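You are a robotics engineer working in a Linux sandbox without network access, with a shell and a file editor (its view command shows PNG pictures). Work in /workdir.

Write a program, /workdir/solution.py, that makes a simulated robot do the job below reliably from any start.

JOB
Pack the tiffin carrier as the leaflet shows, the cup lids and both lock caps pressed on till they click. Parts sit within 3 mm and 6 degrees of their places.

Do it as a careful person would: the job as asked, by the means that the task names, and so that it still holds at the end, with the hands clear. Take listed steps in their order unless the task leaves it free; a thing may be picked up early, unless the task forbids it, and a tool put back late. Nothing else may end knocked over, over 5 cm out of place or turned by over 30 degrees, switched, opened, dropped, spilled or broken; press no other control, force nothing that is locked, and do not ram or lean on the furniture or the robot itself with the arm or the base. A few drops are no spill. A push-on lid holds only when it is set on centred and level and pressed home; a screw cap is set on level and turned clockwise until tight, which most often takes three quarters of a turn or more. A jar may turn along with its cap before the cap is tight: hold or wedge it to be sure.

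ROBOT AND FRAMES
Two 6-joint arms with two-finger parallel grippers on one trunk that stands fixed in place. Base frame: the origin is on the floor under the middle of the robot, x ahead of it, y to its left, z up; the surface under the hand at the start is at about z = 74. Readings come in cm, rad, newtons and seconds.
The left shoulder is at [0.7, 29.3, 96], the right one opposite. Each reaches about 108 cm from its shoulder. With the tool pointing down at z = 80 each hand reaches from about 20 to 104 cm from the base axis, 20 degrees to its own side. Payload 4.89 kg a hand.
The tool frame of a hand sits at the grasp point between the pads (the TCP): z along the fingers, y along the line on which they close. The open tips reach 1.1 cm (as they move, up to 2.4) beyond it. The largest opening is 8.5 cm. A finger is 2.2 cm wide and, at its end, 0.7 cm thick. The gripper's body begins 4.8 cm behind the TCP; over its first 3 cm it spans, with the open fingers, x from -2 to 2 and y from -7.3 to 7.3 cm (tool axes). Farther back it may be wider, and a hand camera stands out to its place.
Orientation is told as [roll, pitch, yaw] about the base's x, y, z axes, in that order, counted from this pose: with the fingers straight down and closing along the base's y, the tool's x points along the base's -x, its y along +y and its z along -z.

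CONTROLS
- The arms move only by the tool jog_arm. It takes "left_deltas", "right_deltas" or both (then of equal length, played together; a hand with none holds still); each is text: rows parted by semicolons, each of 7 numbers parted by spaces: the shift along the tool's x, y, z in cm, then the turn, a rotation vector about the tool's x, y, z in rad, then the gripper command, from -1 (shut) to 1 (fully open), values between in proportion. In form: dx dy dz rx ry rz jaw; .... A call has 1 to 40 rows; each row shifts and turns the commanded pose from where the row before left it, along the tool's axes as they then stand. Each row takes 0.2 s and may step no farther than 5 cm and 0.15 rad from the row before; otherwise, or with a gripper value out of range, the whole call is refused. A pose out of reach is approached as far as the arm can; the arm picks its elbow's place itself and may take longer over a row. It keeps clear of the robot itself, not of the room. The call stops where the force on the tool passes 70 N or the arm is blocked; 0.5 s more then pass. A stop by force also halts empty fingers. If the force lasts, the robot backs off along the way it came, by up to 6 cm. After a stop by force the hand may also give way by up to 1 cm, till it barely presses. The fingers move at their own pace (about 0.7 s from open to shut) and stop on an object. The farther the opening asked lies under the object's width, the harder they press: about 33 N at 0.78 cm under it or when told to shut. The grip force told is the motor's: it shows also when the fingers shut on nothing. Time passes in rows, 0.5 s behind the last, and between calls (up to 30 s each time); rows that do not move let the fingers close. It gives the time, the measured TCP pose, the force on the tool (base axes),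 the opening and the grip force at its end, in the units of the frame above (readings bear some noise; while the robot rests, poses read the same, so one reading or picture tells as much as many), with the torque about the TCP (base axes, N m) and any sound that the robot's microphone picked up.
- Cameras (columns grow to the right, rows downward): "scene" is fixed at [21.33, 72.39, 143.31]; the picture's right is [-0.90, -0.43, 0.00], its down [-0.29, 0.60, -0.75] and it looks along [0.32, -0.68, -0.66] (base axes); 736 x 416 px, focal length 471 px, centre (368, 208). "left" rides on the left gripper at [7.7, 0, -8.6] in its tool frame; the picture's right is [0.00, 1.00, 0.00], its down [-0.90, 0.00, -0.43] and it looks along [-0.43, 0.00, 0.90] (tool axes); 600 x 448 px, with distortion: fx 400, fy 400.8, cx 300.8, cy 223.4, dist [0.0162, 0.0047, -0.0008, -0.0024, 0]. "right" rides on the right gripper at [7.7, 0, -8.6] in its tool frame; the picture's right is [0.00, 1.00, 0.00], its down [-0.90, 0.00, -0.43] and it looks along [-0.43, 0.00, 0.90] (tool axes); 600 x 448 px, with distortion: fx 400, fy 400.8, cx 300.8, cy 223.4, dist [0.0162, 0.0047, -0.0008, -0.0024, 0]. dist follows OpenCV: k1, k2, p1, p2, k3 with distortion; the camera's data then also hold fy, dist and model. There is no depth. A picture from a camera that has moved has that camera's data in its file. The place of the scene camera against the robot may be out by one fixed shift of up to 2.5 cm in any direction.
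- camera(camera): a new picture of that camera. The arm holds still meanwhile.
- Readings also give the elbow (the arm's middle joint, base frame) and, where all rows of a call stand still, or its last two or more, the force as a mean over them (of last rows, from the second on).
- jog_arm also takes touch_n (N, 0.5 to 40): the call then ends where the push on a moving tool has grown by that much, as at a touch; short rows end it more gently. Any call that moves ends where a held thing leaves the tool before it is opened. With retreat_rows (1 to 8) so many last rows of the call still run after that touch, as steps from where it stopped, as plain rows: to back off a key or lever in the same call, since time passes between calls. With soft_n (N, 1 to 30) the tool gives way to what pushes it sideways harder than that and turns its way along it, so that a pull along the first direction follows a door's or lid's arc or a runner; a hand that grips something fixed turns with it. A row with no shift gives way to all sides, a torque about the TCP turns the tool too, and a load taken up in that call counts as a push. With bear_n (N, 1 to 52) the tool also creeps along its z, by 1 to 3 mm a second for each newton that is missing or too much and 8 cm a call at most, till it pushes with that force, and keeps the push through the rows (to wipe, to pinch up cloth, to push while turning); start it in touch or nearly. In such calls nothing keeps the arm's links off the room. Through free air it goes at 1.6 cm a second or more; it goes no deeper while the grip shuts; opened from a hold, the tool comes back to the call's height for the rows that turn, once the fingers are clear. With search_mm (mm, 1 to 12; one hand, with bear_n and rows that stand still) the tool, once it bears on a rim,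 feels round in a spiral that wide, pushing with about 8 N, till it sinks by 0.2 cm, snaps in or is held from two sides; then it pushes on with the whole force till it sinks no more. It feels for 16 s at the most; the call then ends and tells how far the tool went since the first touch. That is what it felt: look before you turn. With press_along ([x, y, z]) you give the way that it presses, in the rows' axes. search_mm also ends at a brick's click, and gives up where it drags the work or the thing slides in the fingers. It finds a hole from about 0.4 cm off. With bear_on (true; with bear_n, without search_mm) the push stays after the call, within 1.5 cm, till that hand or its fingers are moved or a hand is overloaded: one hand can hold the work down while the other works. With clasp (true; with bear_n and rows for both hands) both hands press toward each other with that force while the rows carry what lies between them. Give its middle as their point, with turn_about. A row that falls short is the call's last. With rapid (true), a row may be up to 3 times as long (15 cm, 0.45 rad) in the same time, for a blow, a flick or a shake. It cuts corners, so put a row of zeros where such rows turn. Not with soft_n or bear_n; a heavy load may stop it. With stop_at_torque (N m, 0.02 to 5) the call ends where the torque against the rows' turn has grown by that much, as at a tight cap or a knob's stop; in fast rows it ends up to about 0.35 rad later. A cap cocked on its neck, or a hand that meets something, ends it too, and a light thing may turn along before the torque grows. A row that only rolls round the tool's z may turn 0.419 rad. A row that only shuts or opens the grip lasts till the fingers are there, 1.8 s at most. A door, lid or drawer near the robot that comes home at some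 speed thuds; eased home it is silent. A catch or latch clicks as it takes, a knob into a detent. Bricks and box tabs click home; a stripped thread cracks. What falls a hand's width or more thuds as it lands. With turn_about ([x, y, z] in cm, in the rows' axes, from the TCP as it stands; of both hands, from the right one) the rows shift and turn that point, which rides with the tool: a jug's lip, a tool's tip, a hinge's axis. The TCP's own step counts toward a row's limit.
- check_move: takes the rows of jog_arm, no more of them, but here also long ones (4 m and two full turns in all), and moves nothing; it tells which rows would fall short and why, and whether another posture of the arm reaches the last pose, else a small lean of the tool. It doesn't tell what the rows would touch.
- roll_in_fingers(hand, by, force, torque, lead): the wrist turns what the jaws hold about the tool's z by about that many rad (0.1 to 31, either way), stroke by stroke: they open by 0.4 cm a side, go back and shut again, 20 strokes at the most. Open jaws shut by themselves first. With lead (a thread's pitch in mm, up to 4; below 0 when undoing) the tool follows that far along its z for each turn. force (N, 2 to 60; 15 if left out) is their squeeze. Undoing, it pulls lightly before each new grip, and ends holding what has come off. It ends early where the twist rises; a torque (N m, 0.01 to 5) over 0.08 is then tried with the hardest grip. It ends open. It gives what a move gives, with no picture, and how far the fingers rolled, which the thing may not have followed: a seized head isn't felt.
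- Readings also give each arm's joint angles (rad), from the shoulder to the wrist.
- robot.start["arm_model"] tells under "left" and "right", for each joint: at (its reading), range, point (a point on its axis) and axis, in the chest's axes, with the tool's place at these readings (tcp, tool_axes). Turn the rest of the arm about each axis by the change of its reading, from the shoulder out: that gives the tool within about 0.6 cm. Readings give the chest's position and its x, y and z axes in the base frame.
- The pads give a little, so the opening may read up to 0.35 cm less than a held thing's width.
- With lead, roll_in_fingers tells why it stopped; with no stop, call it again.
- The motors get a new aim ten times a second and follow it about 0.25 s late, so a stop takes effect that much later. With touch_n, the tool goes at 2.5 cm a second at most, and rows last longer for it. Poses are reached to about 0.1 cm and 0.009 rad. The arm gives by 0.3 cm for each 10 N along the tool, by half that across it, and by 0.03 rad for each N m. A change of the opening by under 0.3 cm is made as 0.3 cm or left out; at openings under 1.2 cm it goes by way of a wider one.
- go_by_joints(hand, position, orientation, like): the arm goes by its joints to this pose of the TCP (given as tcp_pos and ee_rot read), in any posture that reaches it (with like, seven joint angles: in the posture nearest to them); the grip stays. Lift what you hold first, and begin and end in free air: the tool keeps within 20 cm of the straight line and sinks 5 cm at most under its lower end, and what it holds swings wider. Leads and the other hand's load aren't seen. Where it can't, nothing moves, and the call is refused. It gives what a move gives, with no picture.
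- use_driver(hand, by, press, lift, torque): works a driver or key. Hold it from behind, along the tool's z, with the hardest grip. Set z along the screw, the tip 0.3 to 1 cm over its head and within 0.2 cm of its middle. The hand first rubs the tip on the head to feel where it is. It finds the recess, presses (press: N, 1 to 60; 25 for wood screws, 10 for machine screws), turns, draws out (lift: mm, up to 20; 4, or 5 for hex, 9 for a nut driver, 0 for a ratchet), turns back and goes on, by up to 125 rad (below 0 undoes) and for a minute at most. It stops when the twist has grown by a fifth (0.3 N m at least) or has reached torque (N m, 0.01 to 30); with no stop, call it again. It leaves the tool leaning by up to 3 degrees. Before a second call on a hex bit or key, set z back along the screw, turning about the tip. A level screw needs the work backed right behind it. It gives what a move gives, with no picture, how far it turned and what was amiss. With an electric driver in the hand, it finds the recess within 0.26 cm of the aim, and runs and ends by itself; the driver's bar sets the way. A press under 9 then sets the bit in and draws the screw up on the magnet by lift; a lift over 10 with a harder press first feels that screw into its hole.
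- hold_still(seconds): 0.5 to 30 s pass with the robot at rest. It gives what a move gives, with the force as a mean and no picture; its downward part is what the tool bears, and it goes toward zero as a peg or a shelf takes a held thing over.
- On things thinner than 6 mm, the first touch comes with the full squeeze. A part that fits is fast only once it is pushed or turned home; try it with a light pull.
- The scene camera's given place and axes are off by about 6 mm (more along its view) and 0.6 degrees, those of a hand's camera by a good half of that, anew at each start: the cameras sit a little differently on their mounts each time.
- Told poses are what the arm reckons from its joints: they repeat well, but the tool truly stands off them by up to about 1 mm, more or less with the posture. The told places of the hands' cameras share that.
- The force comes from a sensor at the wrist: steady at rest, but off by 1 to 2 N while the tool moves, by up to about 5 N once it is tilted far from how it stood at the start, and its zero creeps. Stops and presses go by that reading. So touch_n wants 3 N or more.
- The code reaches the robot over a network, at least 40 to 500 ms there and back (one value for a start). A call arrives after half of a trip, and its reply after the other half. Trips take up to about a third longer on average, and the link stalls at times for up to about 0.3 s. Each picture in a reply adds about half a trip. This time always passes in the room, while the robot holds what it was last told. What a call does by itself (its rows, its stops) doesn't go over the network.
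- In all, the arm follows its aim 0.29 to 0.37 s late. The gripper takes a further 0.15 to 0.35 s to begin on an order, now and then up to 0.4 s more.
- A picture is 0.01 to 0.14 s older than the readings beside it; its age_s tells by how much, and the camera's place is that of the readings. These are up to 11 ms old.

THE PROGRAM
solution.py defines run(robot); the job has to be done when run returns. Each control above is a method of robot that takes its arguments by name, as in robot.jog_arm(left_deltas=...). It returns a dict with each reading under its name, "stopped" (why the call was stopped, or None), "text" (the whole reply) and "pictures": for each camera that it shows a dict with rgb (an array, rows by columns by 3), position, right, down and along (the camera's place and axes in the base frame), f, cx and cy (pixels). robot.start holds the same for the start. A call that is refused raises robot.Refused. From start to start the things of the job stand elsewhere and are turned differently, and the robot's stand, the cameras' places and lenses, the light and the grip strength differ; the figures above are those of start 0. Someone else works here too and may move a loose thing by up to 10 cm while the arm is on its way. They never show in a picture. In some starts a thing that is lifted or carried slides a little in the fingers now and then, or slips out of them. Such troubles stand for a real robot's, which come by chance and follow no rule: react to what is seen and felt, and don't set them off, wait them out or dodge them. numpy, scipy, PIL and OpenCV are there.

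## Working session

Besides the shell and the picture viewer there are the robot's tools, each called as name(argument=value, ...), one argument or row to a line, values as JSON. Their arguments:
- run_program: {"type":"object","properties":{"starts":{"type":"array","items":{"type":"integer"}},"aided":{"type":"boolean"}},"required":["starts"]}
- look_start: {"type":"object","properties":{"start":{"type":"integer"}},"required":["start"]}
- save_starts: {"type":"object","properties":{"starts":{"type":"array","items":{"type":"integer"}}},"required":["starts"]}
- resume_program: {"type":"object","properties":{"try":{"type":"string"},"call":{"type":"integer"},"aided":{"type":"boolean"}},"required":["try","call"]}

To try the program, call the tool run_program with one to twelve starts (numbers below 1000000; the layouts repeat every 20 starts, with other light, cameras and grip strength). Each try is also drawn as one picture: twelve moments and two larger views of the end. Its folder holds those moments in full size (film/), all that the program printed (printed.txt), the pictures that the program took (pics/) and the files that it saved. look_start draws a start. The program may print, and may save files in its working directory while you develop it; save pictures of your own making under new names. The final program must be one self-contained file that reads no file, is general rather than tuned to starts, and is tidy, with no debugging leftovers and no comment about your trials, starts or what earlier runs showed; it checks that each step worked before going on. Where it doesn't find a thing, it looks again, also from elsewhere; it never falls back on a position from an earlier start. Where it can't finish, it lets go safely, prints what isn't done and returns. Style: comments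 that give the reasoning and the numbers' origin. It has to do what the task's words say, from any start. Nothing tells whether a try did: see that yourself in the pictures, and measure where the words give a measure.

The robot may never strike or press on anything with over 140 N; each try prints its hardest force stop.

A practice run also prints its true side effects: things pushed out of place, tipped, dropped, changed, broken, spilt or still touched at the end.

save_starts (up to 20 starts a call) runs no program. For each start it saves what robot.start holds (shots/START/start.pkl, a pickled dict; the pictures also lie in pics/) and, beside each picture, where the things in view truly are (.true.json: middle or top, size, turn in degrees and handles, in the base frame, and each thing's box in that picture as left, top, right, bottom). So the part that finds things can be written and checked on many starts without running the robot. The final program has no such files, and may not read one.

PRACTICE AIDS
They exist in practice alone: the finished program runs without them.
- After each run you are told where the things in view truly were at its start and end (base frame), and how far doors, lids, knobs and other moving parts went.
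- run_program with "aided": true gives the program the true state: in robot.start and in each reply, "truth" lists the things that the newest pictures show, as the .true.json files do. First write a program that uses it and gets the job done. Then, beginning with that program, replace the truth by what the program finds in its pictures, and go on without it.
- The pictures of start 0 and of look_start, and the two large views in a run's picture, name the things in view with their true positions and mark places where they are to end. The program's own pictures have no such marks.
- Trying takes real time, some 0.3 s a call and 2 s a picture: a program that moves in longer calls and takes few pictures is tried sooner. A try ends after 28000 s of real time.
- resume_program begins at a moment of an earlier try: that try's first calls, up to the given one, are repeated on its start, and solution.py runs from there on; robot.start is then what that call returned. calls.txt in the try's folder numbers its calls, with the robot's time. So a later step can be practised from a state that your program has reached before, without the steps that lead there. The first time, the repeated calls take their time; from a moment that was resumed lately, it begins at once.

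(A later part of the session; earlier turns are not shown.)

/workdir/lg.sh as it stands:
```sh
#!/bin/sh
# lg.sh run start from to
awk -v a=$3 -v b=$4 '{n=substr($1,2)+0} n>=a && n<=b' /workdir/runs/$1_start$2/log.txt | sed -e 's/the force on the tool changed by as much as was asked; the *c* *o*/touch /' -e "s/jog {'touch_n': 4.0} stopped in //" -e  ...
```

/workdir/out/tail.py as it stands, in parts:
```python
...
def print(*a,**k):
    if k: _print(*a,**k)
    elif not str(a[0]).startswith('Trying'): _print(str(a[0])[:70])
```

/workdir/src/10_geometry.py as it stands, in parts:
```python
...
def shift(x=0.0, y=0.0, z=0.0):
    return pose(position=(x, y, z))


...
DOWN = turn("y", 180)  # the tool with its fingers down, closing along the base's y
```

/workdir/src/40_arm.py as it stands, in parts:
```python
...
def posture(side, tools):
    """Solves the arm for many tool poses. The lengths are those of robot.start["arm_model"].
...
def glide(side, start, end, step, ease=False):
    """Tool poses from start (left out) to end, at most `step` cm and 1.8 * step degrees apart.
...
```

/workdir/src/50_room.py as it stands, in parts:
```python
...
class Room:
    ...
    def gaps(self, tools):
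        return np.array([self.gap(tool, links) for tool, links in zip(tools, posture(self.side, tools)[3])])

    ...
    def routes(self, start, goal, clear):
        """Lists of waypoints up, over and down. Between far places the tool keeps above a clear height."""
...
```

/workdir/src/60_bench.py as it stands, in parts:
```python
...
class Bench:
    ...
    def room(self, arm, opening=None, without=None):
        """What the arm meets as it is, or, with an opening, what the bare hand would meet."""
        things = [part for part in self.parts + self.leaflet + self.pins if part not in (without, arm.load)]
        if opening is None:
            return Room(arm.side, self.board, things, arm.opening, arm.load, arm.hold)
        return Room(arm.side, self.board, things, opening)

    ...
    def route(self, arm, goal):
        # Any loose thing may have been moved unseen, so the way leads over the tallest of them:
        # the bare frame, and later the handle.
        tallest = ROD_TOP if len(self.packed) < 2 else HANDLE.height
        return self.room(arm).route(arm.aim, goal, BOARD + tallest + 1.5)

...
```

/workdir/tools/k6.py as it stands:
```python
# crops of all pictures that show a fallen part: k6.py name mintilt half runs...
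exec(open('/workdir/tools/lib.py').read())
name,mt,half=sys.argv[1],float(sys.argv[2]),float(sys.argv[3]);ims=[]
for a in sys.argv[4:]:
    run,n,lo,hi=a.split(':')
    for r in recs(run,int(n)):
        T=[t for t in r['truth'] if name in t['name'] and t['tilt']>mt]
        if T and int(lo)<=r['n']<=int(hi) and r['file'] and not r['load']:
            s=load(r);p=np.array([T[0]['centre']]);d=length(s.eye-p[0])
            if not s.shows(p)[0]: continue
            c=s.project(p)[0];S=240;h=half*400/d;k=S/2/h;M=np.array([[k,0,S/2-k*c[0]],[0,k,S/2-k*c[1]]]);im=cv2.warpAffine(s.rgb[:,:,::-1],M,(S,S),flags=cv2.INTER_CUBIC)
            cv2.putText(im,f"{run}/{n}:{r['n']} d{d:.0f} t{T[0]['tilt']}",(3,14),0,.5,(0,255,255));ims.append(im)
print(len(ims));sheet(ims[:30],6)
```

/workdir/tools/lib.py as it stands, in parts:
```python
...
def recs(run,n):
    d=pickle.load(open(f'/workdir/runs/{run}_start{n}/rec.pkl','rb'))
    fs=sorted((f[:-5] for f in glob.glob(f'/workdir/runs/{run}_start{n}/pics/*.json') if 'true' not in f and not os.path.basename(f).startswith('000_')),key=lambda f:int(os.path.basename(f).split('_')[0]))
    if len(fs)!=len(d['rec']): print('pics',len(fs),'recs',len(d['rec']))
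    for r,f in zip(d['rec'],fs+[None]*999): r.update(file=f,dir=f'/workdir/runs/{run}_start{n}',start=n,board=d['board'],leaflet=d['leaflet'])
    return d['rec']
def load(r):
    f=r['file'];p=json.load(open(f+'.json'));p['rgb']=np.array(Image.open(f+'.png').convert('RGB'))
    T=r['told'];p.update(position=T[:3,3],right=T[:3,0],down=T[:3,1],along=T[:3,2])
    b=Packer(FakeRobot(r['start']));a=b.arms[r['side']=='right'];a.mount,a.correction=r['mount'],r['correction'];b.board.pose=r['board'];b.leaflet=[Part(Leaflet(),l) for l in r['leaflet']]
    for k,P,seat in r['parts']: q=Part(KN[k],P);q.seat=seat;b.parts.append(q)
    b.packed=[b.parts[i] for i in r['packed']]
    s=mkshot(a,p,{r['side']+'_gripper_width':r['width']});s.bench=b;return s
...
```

View /workdir/out/m1.png

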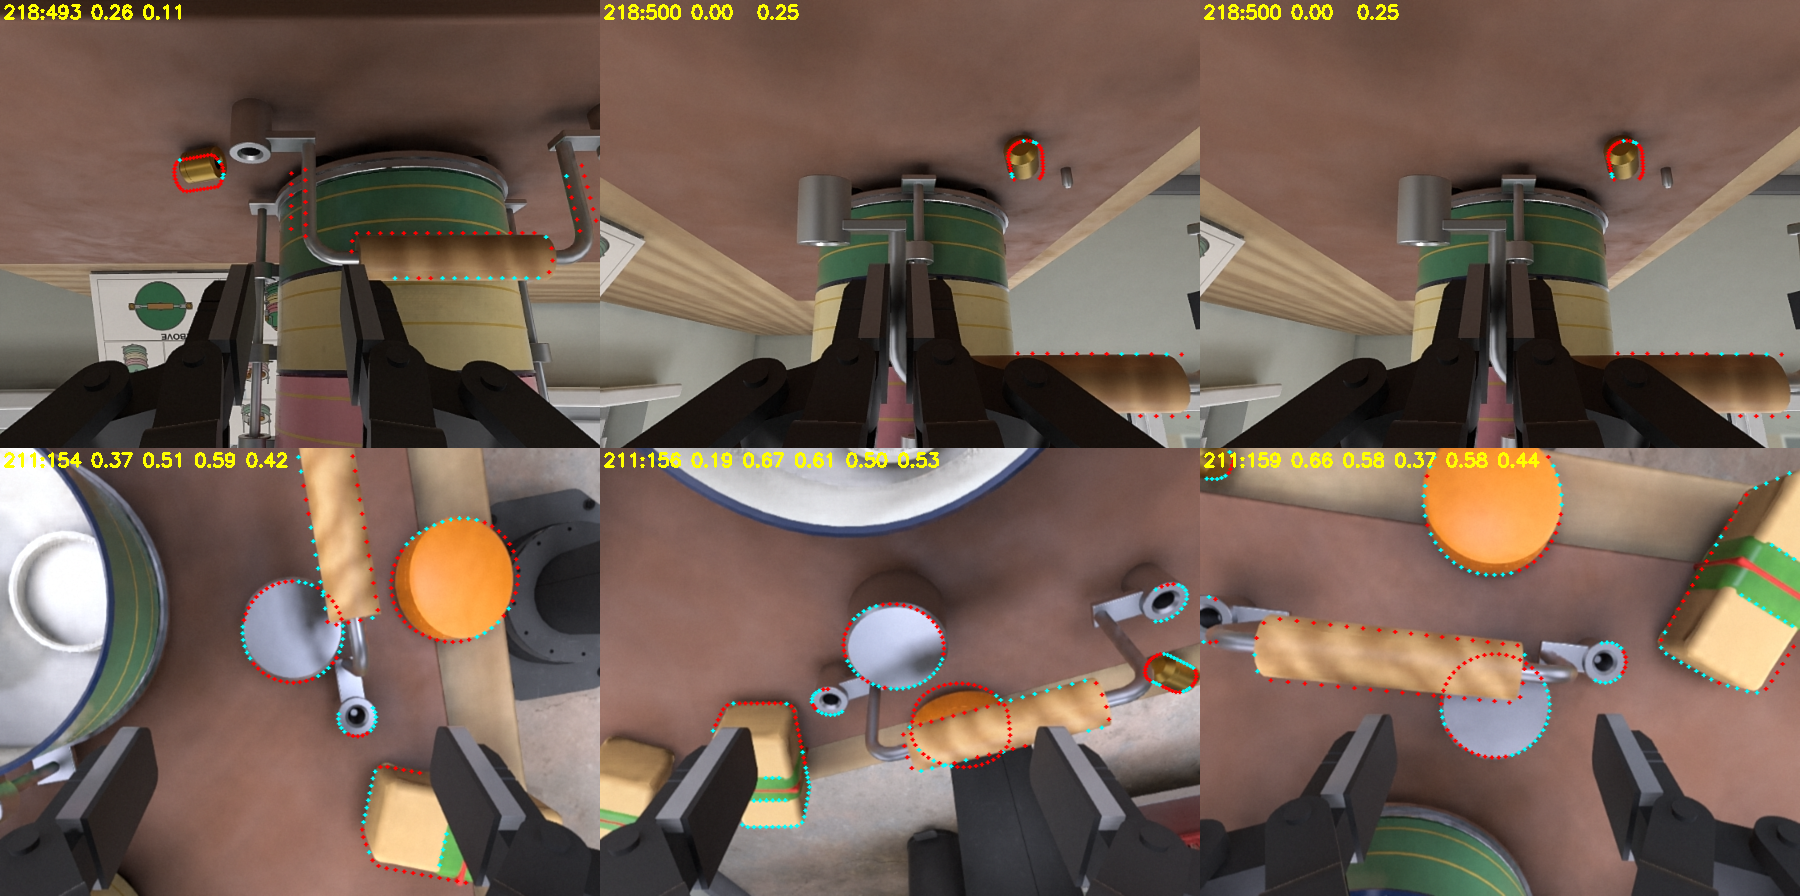

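```bash
cd /workdir; export OMP_NUM_THREADS=1 OPENBLAS_NUM_THREADS=1; ./lg.sh 033 210 625 647 150 | head -14; ./lg.sh 033 211 414 424 150 | head -14;  cat > /tmp/a.py <<'E'
exec(open('/workdir/tools/lib.py').read())
for n in (210,211):
  R=recs('033',n);r=[r for r in R if r['side']=='right'][-1];s=load(r);b=s.bench;arm=s.arm;T=s.tool;print(r['n'],R[-1]['n'],T[:3,3],T[:3,2],arm.side,r['where'])
  print([np.round(x,2) for x in posture('right',T[None])[:3]], b.room(arm).gaps(T[None]))
  spot=shift(40,-58,110)@DOWN;room=b.room(arm)
  print(b.route(arm,spot) is not None)
  for W in list(room.routes(T,spot,90))[:6]:
    tools=np.vstack([glide('right',a,c,1.5) for a,c in zip([T]+W,W)]);sp,ro,_,_=posture('right',tools);print(len(tools),round(sp.max(),1),round(sp.min(),1),round(abs(ro).max(),2),room.gaps(tools).min(),tools[:,1,3].max())
E
python /tmp/a.py
```

```text
[625 1681s] jog {} None thud tcp [62.03, -5.18, 103.5] F [-1.1, -0.9, -0.3] w 2.85
[625 1681s] === DROP lock cap at [62.66 -6.47 102.15] from frame [3.65 0.79 26.99]
[632 1695s] measure lock cap None
[636 1704s] measure lock cap None
[636 1704s] search lock cap
[640 1712s] ! carry the lock cap was not where it was expected
[640 1712s] ! attempt the lock cap was not where it was expected
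[640 1712s] ATTEMPT lock cap [8.85 0. 18.65]
[644 1727s] measure lock cap [61.38 -1.63 75.91] sc 0.75 tilt 0 
[646 1730s] plan_relay
[646 1730s] carry right cost 10.2 g4.8 pick 3.0/3.90 put 2.4/3.90 lean 60,15 to [54.37 -1.19 75.03]
[647 1762s] ! pick the right hand finds no free way
[647 1762s] ! carry the right hand finds no free way
[647 1762s] ! attempt the right hand finds no free way
[414 1304s] picked w 5.77 gf 25.4
[416 1309s] === DROP cup lid at [69.87 14.54 89.13] from frame [18.74 -0.26 14.1]
[424 1332s] measure cup lid [70.79 15.72 77.34] sc 0.91 tilt 26 err[-0.11 -0.08 -0.06] tilt 26/24
[424 1332s] ! carry (test) cup lid dropped
[424 1332s] ! attempt (test) cup lid dropped
[424 1332s] ATTEMPT cup lid [0. 3.29 3.8]
[424 1332s] find_carrier
[424 1332s] ! find_carrier the right hand finds no free way
[424 1332s] ! attempt the right hand finds no free way
[424 1332s] ATTEMPT cup lid [0. 3.29 3.8]
[424 1332s] find_carrier
[424 1332s] ! find_carrier the right hand finds no free way
[424 1332s] ! attempt the right hand finds no free way
[424 1332s] ATTEMPT cup lid [0. 3.29 3.8]
744 744 [61.83  2.15 83.32] [-0.1  -0.58 -0.81] right ['attempt', 'check', 'find', 'faces_bore', 'view']
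[array([73.11]), array([2.46]), array([0.62])] [1.8]
False
61 79.9 43.1 2.46 0.9502551047845826 2.0898825184451035
64 79.9 42.4 2.46 0.9502551047845826 2.0898825184451035
68 79.9 41.4 2.46 0.9502551047845826 2.0898825184451035
75 79.9 39.6 2.46 0.9502551047845826 2.0898825184451035
65 79.9 45.7 2.46 0.83406901352742 2.0436629264313537
69 79.9 45.2 2.46 0.83406901352742 2.0436629264313537
424 424 [70.87 14.48 84.87] [-0.21  0.01 -0.98] right ['g', 'carry', 'find', 'view_twice', 'view']
[array([80.12]), array([-2.62]), array([0.53])] [1.83]
False
86 80.2 45.3 2.62 0.9089097958352941 14.226110750904212
91 80.2 45.0 2.62 0.9089097958352941 14.226110750904212
96 80.2 44.6 2.62 0.9089097958352941 14.226110750904212
102 80.2 43.6 2.62 0.9089097958352941 14.226110750904212
91 80.3 45.7 2.62 0.8153719911654491 14.214113583106261
97 80.3 45.7 2.62 0.8153719911654491 14.214113583106261
```

```bash
cd /workdir; export OMP_NUM_THREADS=1 OPENBLAS_NUM_THREADS=1; ./lg.sh 033 212 115 200 150 | grep -vE "carrier sc|find_carrier|ATTEMPT|hold \[|! pick|! carry"; ./lg.sh 033 219 120 175 150 | grep -vE "carrier sc|find_carrier|ATTEMPT|hold \[|! pick|! carry";./lg.sh 033 216 115 200 150 | grep -vE "carrier sc|find_carrier|ATTEMPT|hold \[|! pick|! carry" | head -12; python tools/k6.py dhal 40 5 033:216:115:135 033:212:115:150 033:211:190:280
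```

```text
[115 324s] === DROP dhal cup at [67.18 8.5 85.7] from frame [1. 13.78 10.82]
[122 337s] measure dhal cup [66.45 7.73 76.36] sc 0.88 tilt 176 err[0.05 0.03 -0.14] tilt 176/180
[122 337s] ! attempt (test) dhal cup dropped
[126 347s] measure dhal cup [66.47 7.71 76.33] sc 0.88 tilt 175 err[0.07 0.01 -0.17] tilt 175/180
[126 347s] plan_relay
[126 347s] carry right cost 1.9 g0.0 pick 1.9/5.90 put 0.0/6.40 lean 5,0 to [58.37 26.59 78.]
[134 403s] picked w 4.72 gf 34.5
[134 403s] put_down
[138 415s] row 20 (right: touch tcp [58.36, 26.49, 78.45] F [-0.5, -0.6, 0.9] w 4.72
[138 415s] left 0.33
[146 438s] measure dhal cup [58.3 26.38 76.27] sc 0.92 tilt 176 err[0.1 -0.02 -0.23] tilt 176/180
[146 438s] plan_relay
[146 438s] carry left cost 0.2 g0.0 pick 0.2/6.40 put 0.0/6.40 lean 4,0 to [61.38 23.6 78.]
[152 481s] holds False asked 4.60 4.72 3.9
[155 486s] ! attempt the fingers did not get hold of the dhal cup
[159 493s] measure dhal cup [58.29 26.32 76.27] sc 0.91 tilt 175 err[0.09 0.02 -0.23] tilt 175/180
[159 493s] plan_relay
[159 493s] carry right cost 0.4 g0.0 pick 0.4/6.40 put 0.0/6.40 lean 5,0 to [61.38 23.6 78.]
[167 549s] picked w 4.76 gf 21.1
[167 549s] put_down
[171 557s] row 19 (right: touch tcp [61.39, 23.57, 78.42] F [0.0, -0.3, 1.7] w 4.76
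[171 557s] left 0.42
[179 582s] measure dhal cup [61.38 23.51 76.25] sc 0.91 tilt 175 err[0.08 0.01 -0.25] tilt 175/180
[179 582s] plan_relay
[179 582s] carry right cost 0.4 g0.0 pick 0.4/6.40 put 0.0/6.40 lean 5,0 to [61.38 23.6 78.]
[186 634s] holds False asked 4.60 4.72 4.4
[189 639s] ! attempt the fingers did not get hold of the dhal cup
[194 658s] measure dhal cup [61.42 23.49 76.27] sc 0.91 tilt 176 err[0.12 -0.01 -0.23] tilt 176/180
[194 658s] plan_relay
[194 658s] carry left cost 1.1 g1.0 pick 0.0/6.40 put 0.0/6.40 lean 8,12 to [61.38 23.6 78.]
[200 701s] holds False asked 4.60 4.68 2.2
[121 342s] jog {} None thud, thud, thud tcp [42.91, 22.55, 88.27] F [-0.4, -0.9, 0.7] w 6.21
[121 342s] === DROP dhal cup at [43.66 22.51 86.33] from frame [12.14 20.75 11.29]
[128 355s] measure dhal cup None
[132 363s] measure dhal cup None
[132 363s] search dhal cup
[136 371s] ! attempt the dhal cup was not where it was expected
[141 390s] measure dhal cup None
[145 398s] measure dhal cup None
[145 398s] search dhal cup
[149 406s] ! attempt the dhal cup was not where it was expected
[157 424s] measure dhal cup None
[161 431s] measure dhal cup None
[161 431s] search dhal cup
[165 439s] ! attempt the dhal cup was not where it was expected
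[173 458s] measure dhal cup None
[116 325s] jog {} None thud tcp [85.85, 6.12, 94.93] F [-0.8, -0.1, 0.7] w 6.17
[116 325s] === DROP dhal cup at [86.28 6.08 92.7] from frame [0.45 -1.75 17.81]
[124 353s] measure dhal cup None
[130 382s] measure dhal cup None
[130 382s] search dhal cup
[134 388s] ! attempt the dhal cup was not where it was expected
[142 406s] measure dhal cup [75.26 57.15 75.35] sc 0.90 tilt 0 err[-0.04 -0.05 -0.15] tilt 0/0
[142 406s] carry left cost 5.1 g1.0 pick 0.0/6.40 put 4.1/6.40 lean 12,12 to [87.91 5.57 76.61]
[149 421s] picked w 4.87 gf 17.2
[154 435s] row 6 (left: touch tcp [87.47, 5.53, 84.01] F [-1.0, 0.3, 2.3] w 4.87
[154 435s] left 3.84
[159 442s] row 6 (left: touch tcp [87.51, 5.61, 84.0] F [-1.1, 0.4, 2.1] w 4.87
29
```

View /workdir/out/m1.png

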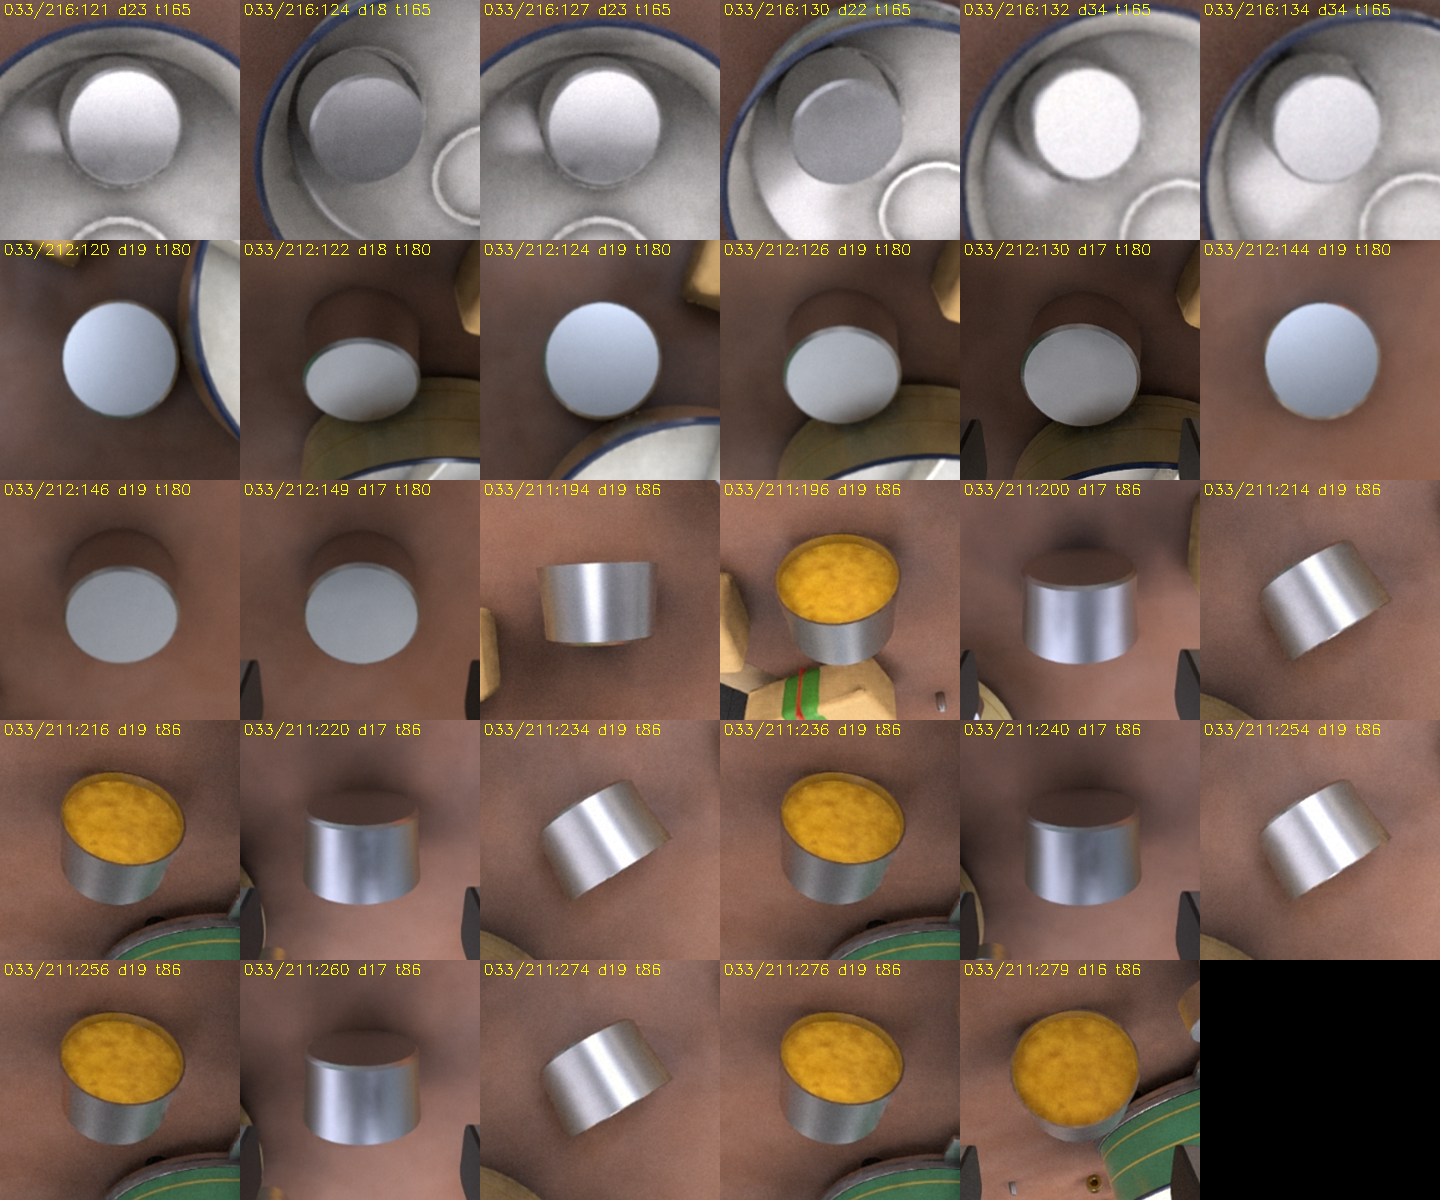

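```bash
cd /workdir; mkdir -p bak/src_033 && cp src/* bak/src_033/; wc -l src/*; cat src/00_head* src/10_geom*
```

```text
   10 src/00_head.py
   89 src/10_geometry.py
  441 src/20_parts.py
  293 src/30_vision.py
  203 src/40_arm.py
  142 src/50_room.py
  326 src/60_bench.py
  435 src/70_job.py
 1939 total
"""Packs the tiffin carrier in the order of its leaflet.

The hand cameras map the table and are calibrated on a tier. Every part is measured again by
laying a model of its edges over two close pictures, carried by whichever arm and grasp have the
most room, set down by touch and checked in its seat. Lids and caps are pressed till they click.
A step that fails is tried again after a new look.

Lengths are in cm and poses are 4 x 4 matrices in the base frame, unless a comment says otherwise.
"""

import collections
import functools
import itertools
import math

import cv2
import numpy as np
from scipy.spatial.transform import Rotation

inverse = np.linalg.inv
length = np.linalg.norm


class Setback(Exception):
    """A step did not work. It may be tried again after a new look."""


class Slipped(Setback):
    """The part is no longer in the fingers."""


# ---------------------------------------------------------------------------- geometry

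def pose(rotation=np.eye(3), position=(0, 0, 0)):
    result = np.eye(4)
    result[:3, :3], result[:3, 3] = rotation, position
    return result


def shift(x=0.0, y=0.0, z=0.0):
    return pose(position=(x, y, z))


def turn(axis, degrees):
    return twist(np.r_[0, 0, 0, math.radians(degrees) * np.eye(3)["xyz".index(axis)]])


def twist(step):
    """The pose for a shift (first three numbers) and a rotation vector (last three, rad)."""
    return pose(cv2.Rodrigues(np.array(step[3:6], float))[0], step[:3])


def untwist(frame):
    return np.r_[frame[:3, 3], Rotation.from_matrix(frame[:3, :3]).as_rotvec()]


def moved(frame, points):
    return np.asarray(points, float) @ frame[:3, :3].T + frame[:3, 3]


def unit(vectors):
    return vectors / np.maximum(length(vectors, axis=-1, keepdims=True), 1e-9)


def angle_between(a, b):
    return math.degrees(math.atan2(length(np.cross(a, b)), np.dot(a, b)))


def tilt_of(frame):
    return angle_between(frame[:3, 2], (0, 0, 1))


def yaw_of(frame):
    return math.degrees(math.atan2(frame[1, 0], frame[0, 0]))


def upright(position, yaw=0.0):
    return shift(*position) @ turn("z", yaw)


def gap_between(a, b):
    """How far two poses lie apart, seen from above."""
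    return length(a[:2, 3] - b[:2, 3])


def circle(radius, z=0.0, middle=(0, 0), count=None):
    """Points on a level circle, by default some 5 mm apart."""
    count = count or max(6, round(4 * math.pi * radius))
    angles = (np.arange(count) + 0.5) * 2 * math.pi / count
    return np.c_[middle[0] + radius * np.cos(angles), middle[1] + radius * np.sin(angles),
                 np.full(count, z)]


def box_corners(box):
    """The corners of a box that is given as (x0, x1, y0, y1, z0, z1)."""
    return np.array(list(itertools.product(box[0:2], box[2:4], box[4:6])), float)


DOWN = turn("y", 180)  # the tool with its fingers down, closing along the base's y
```

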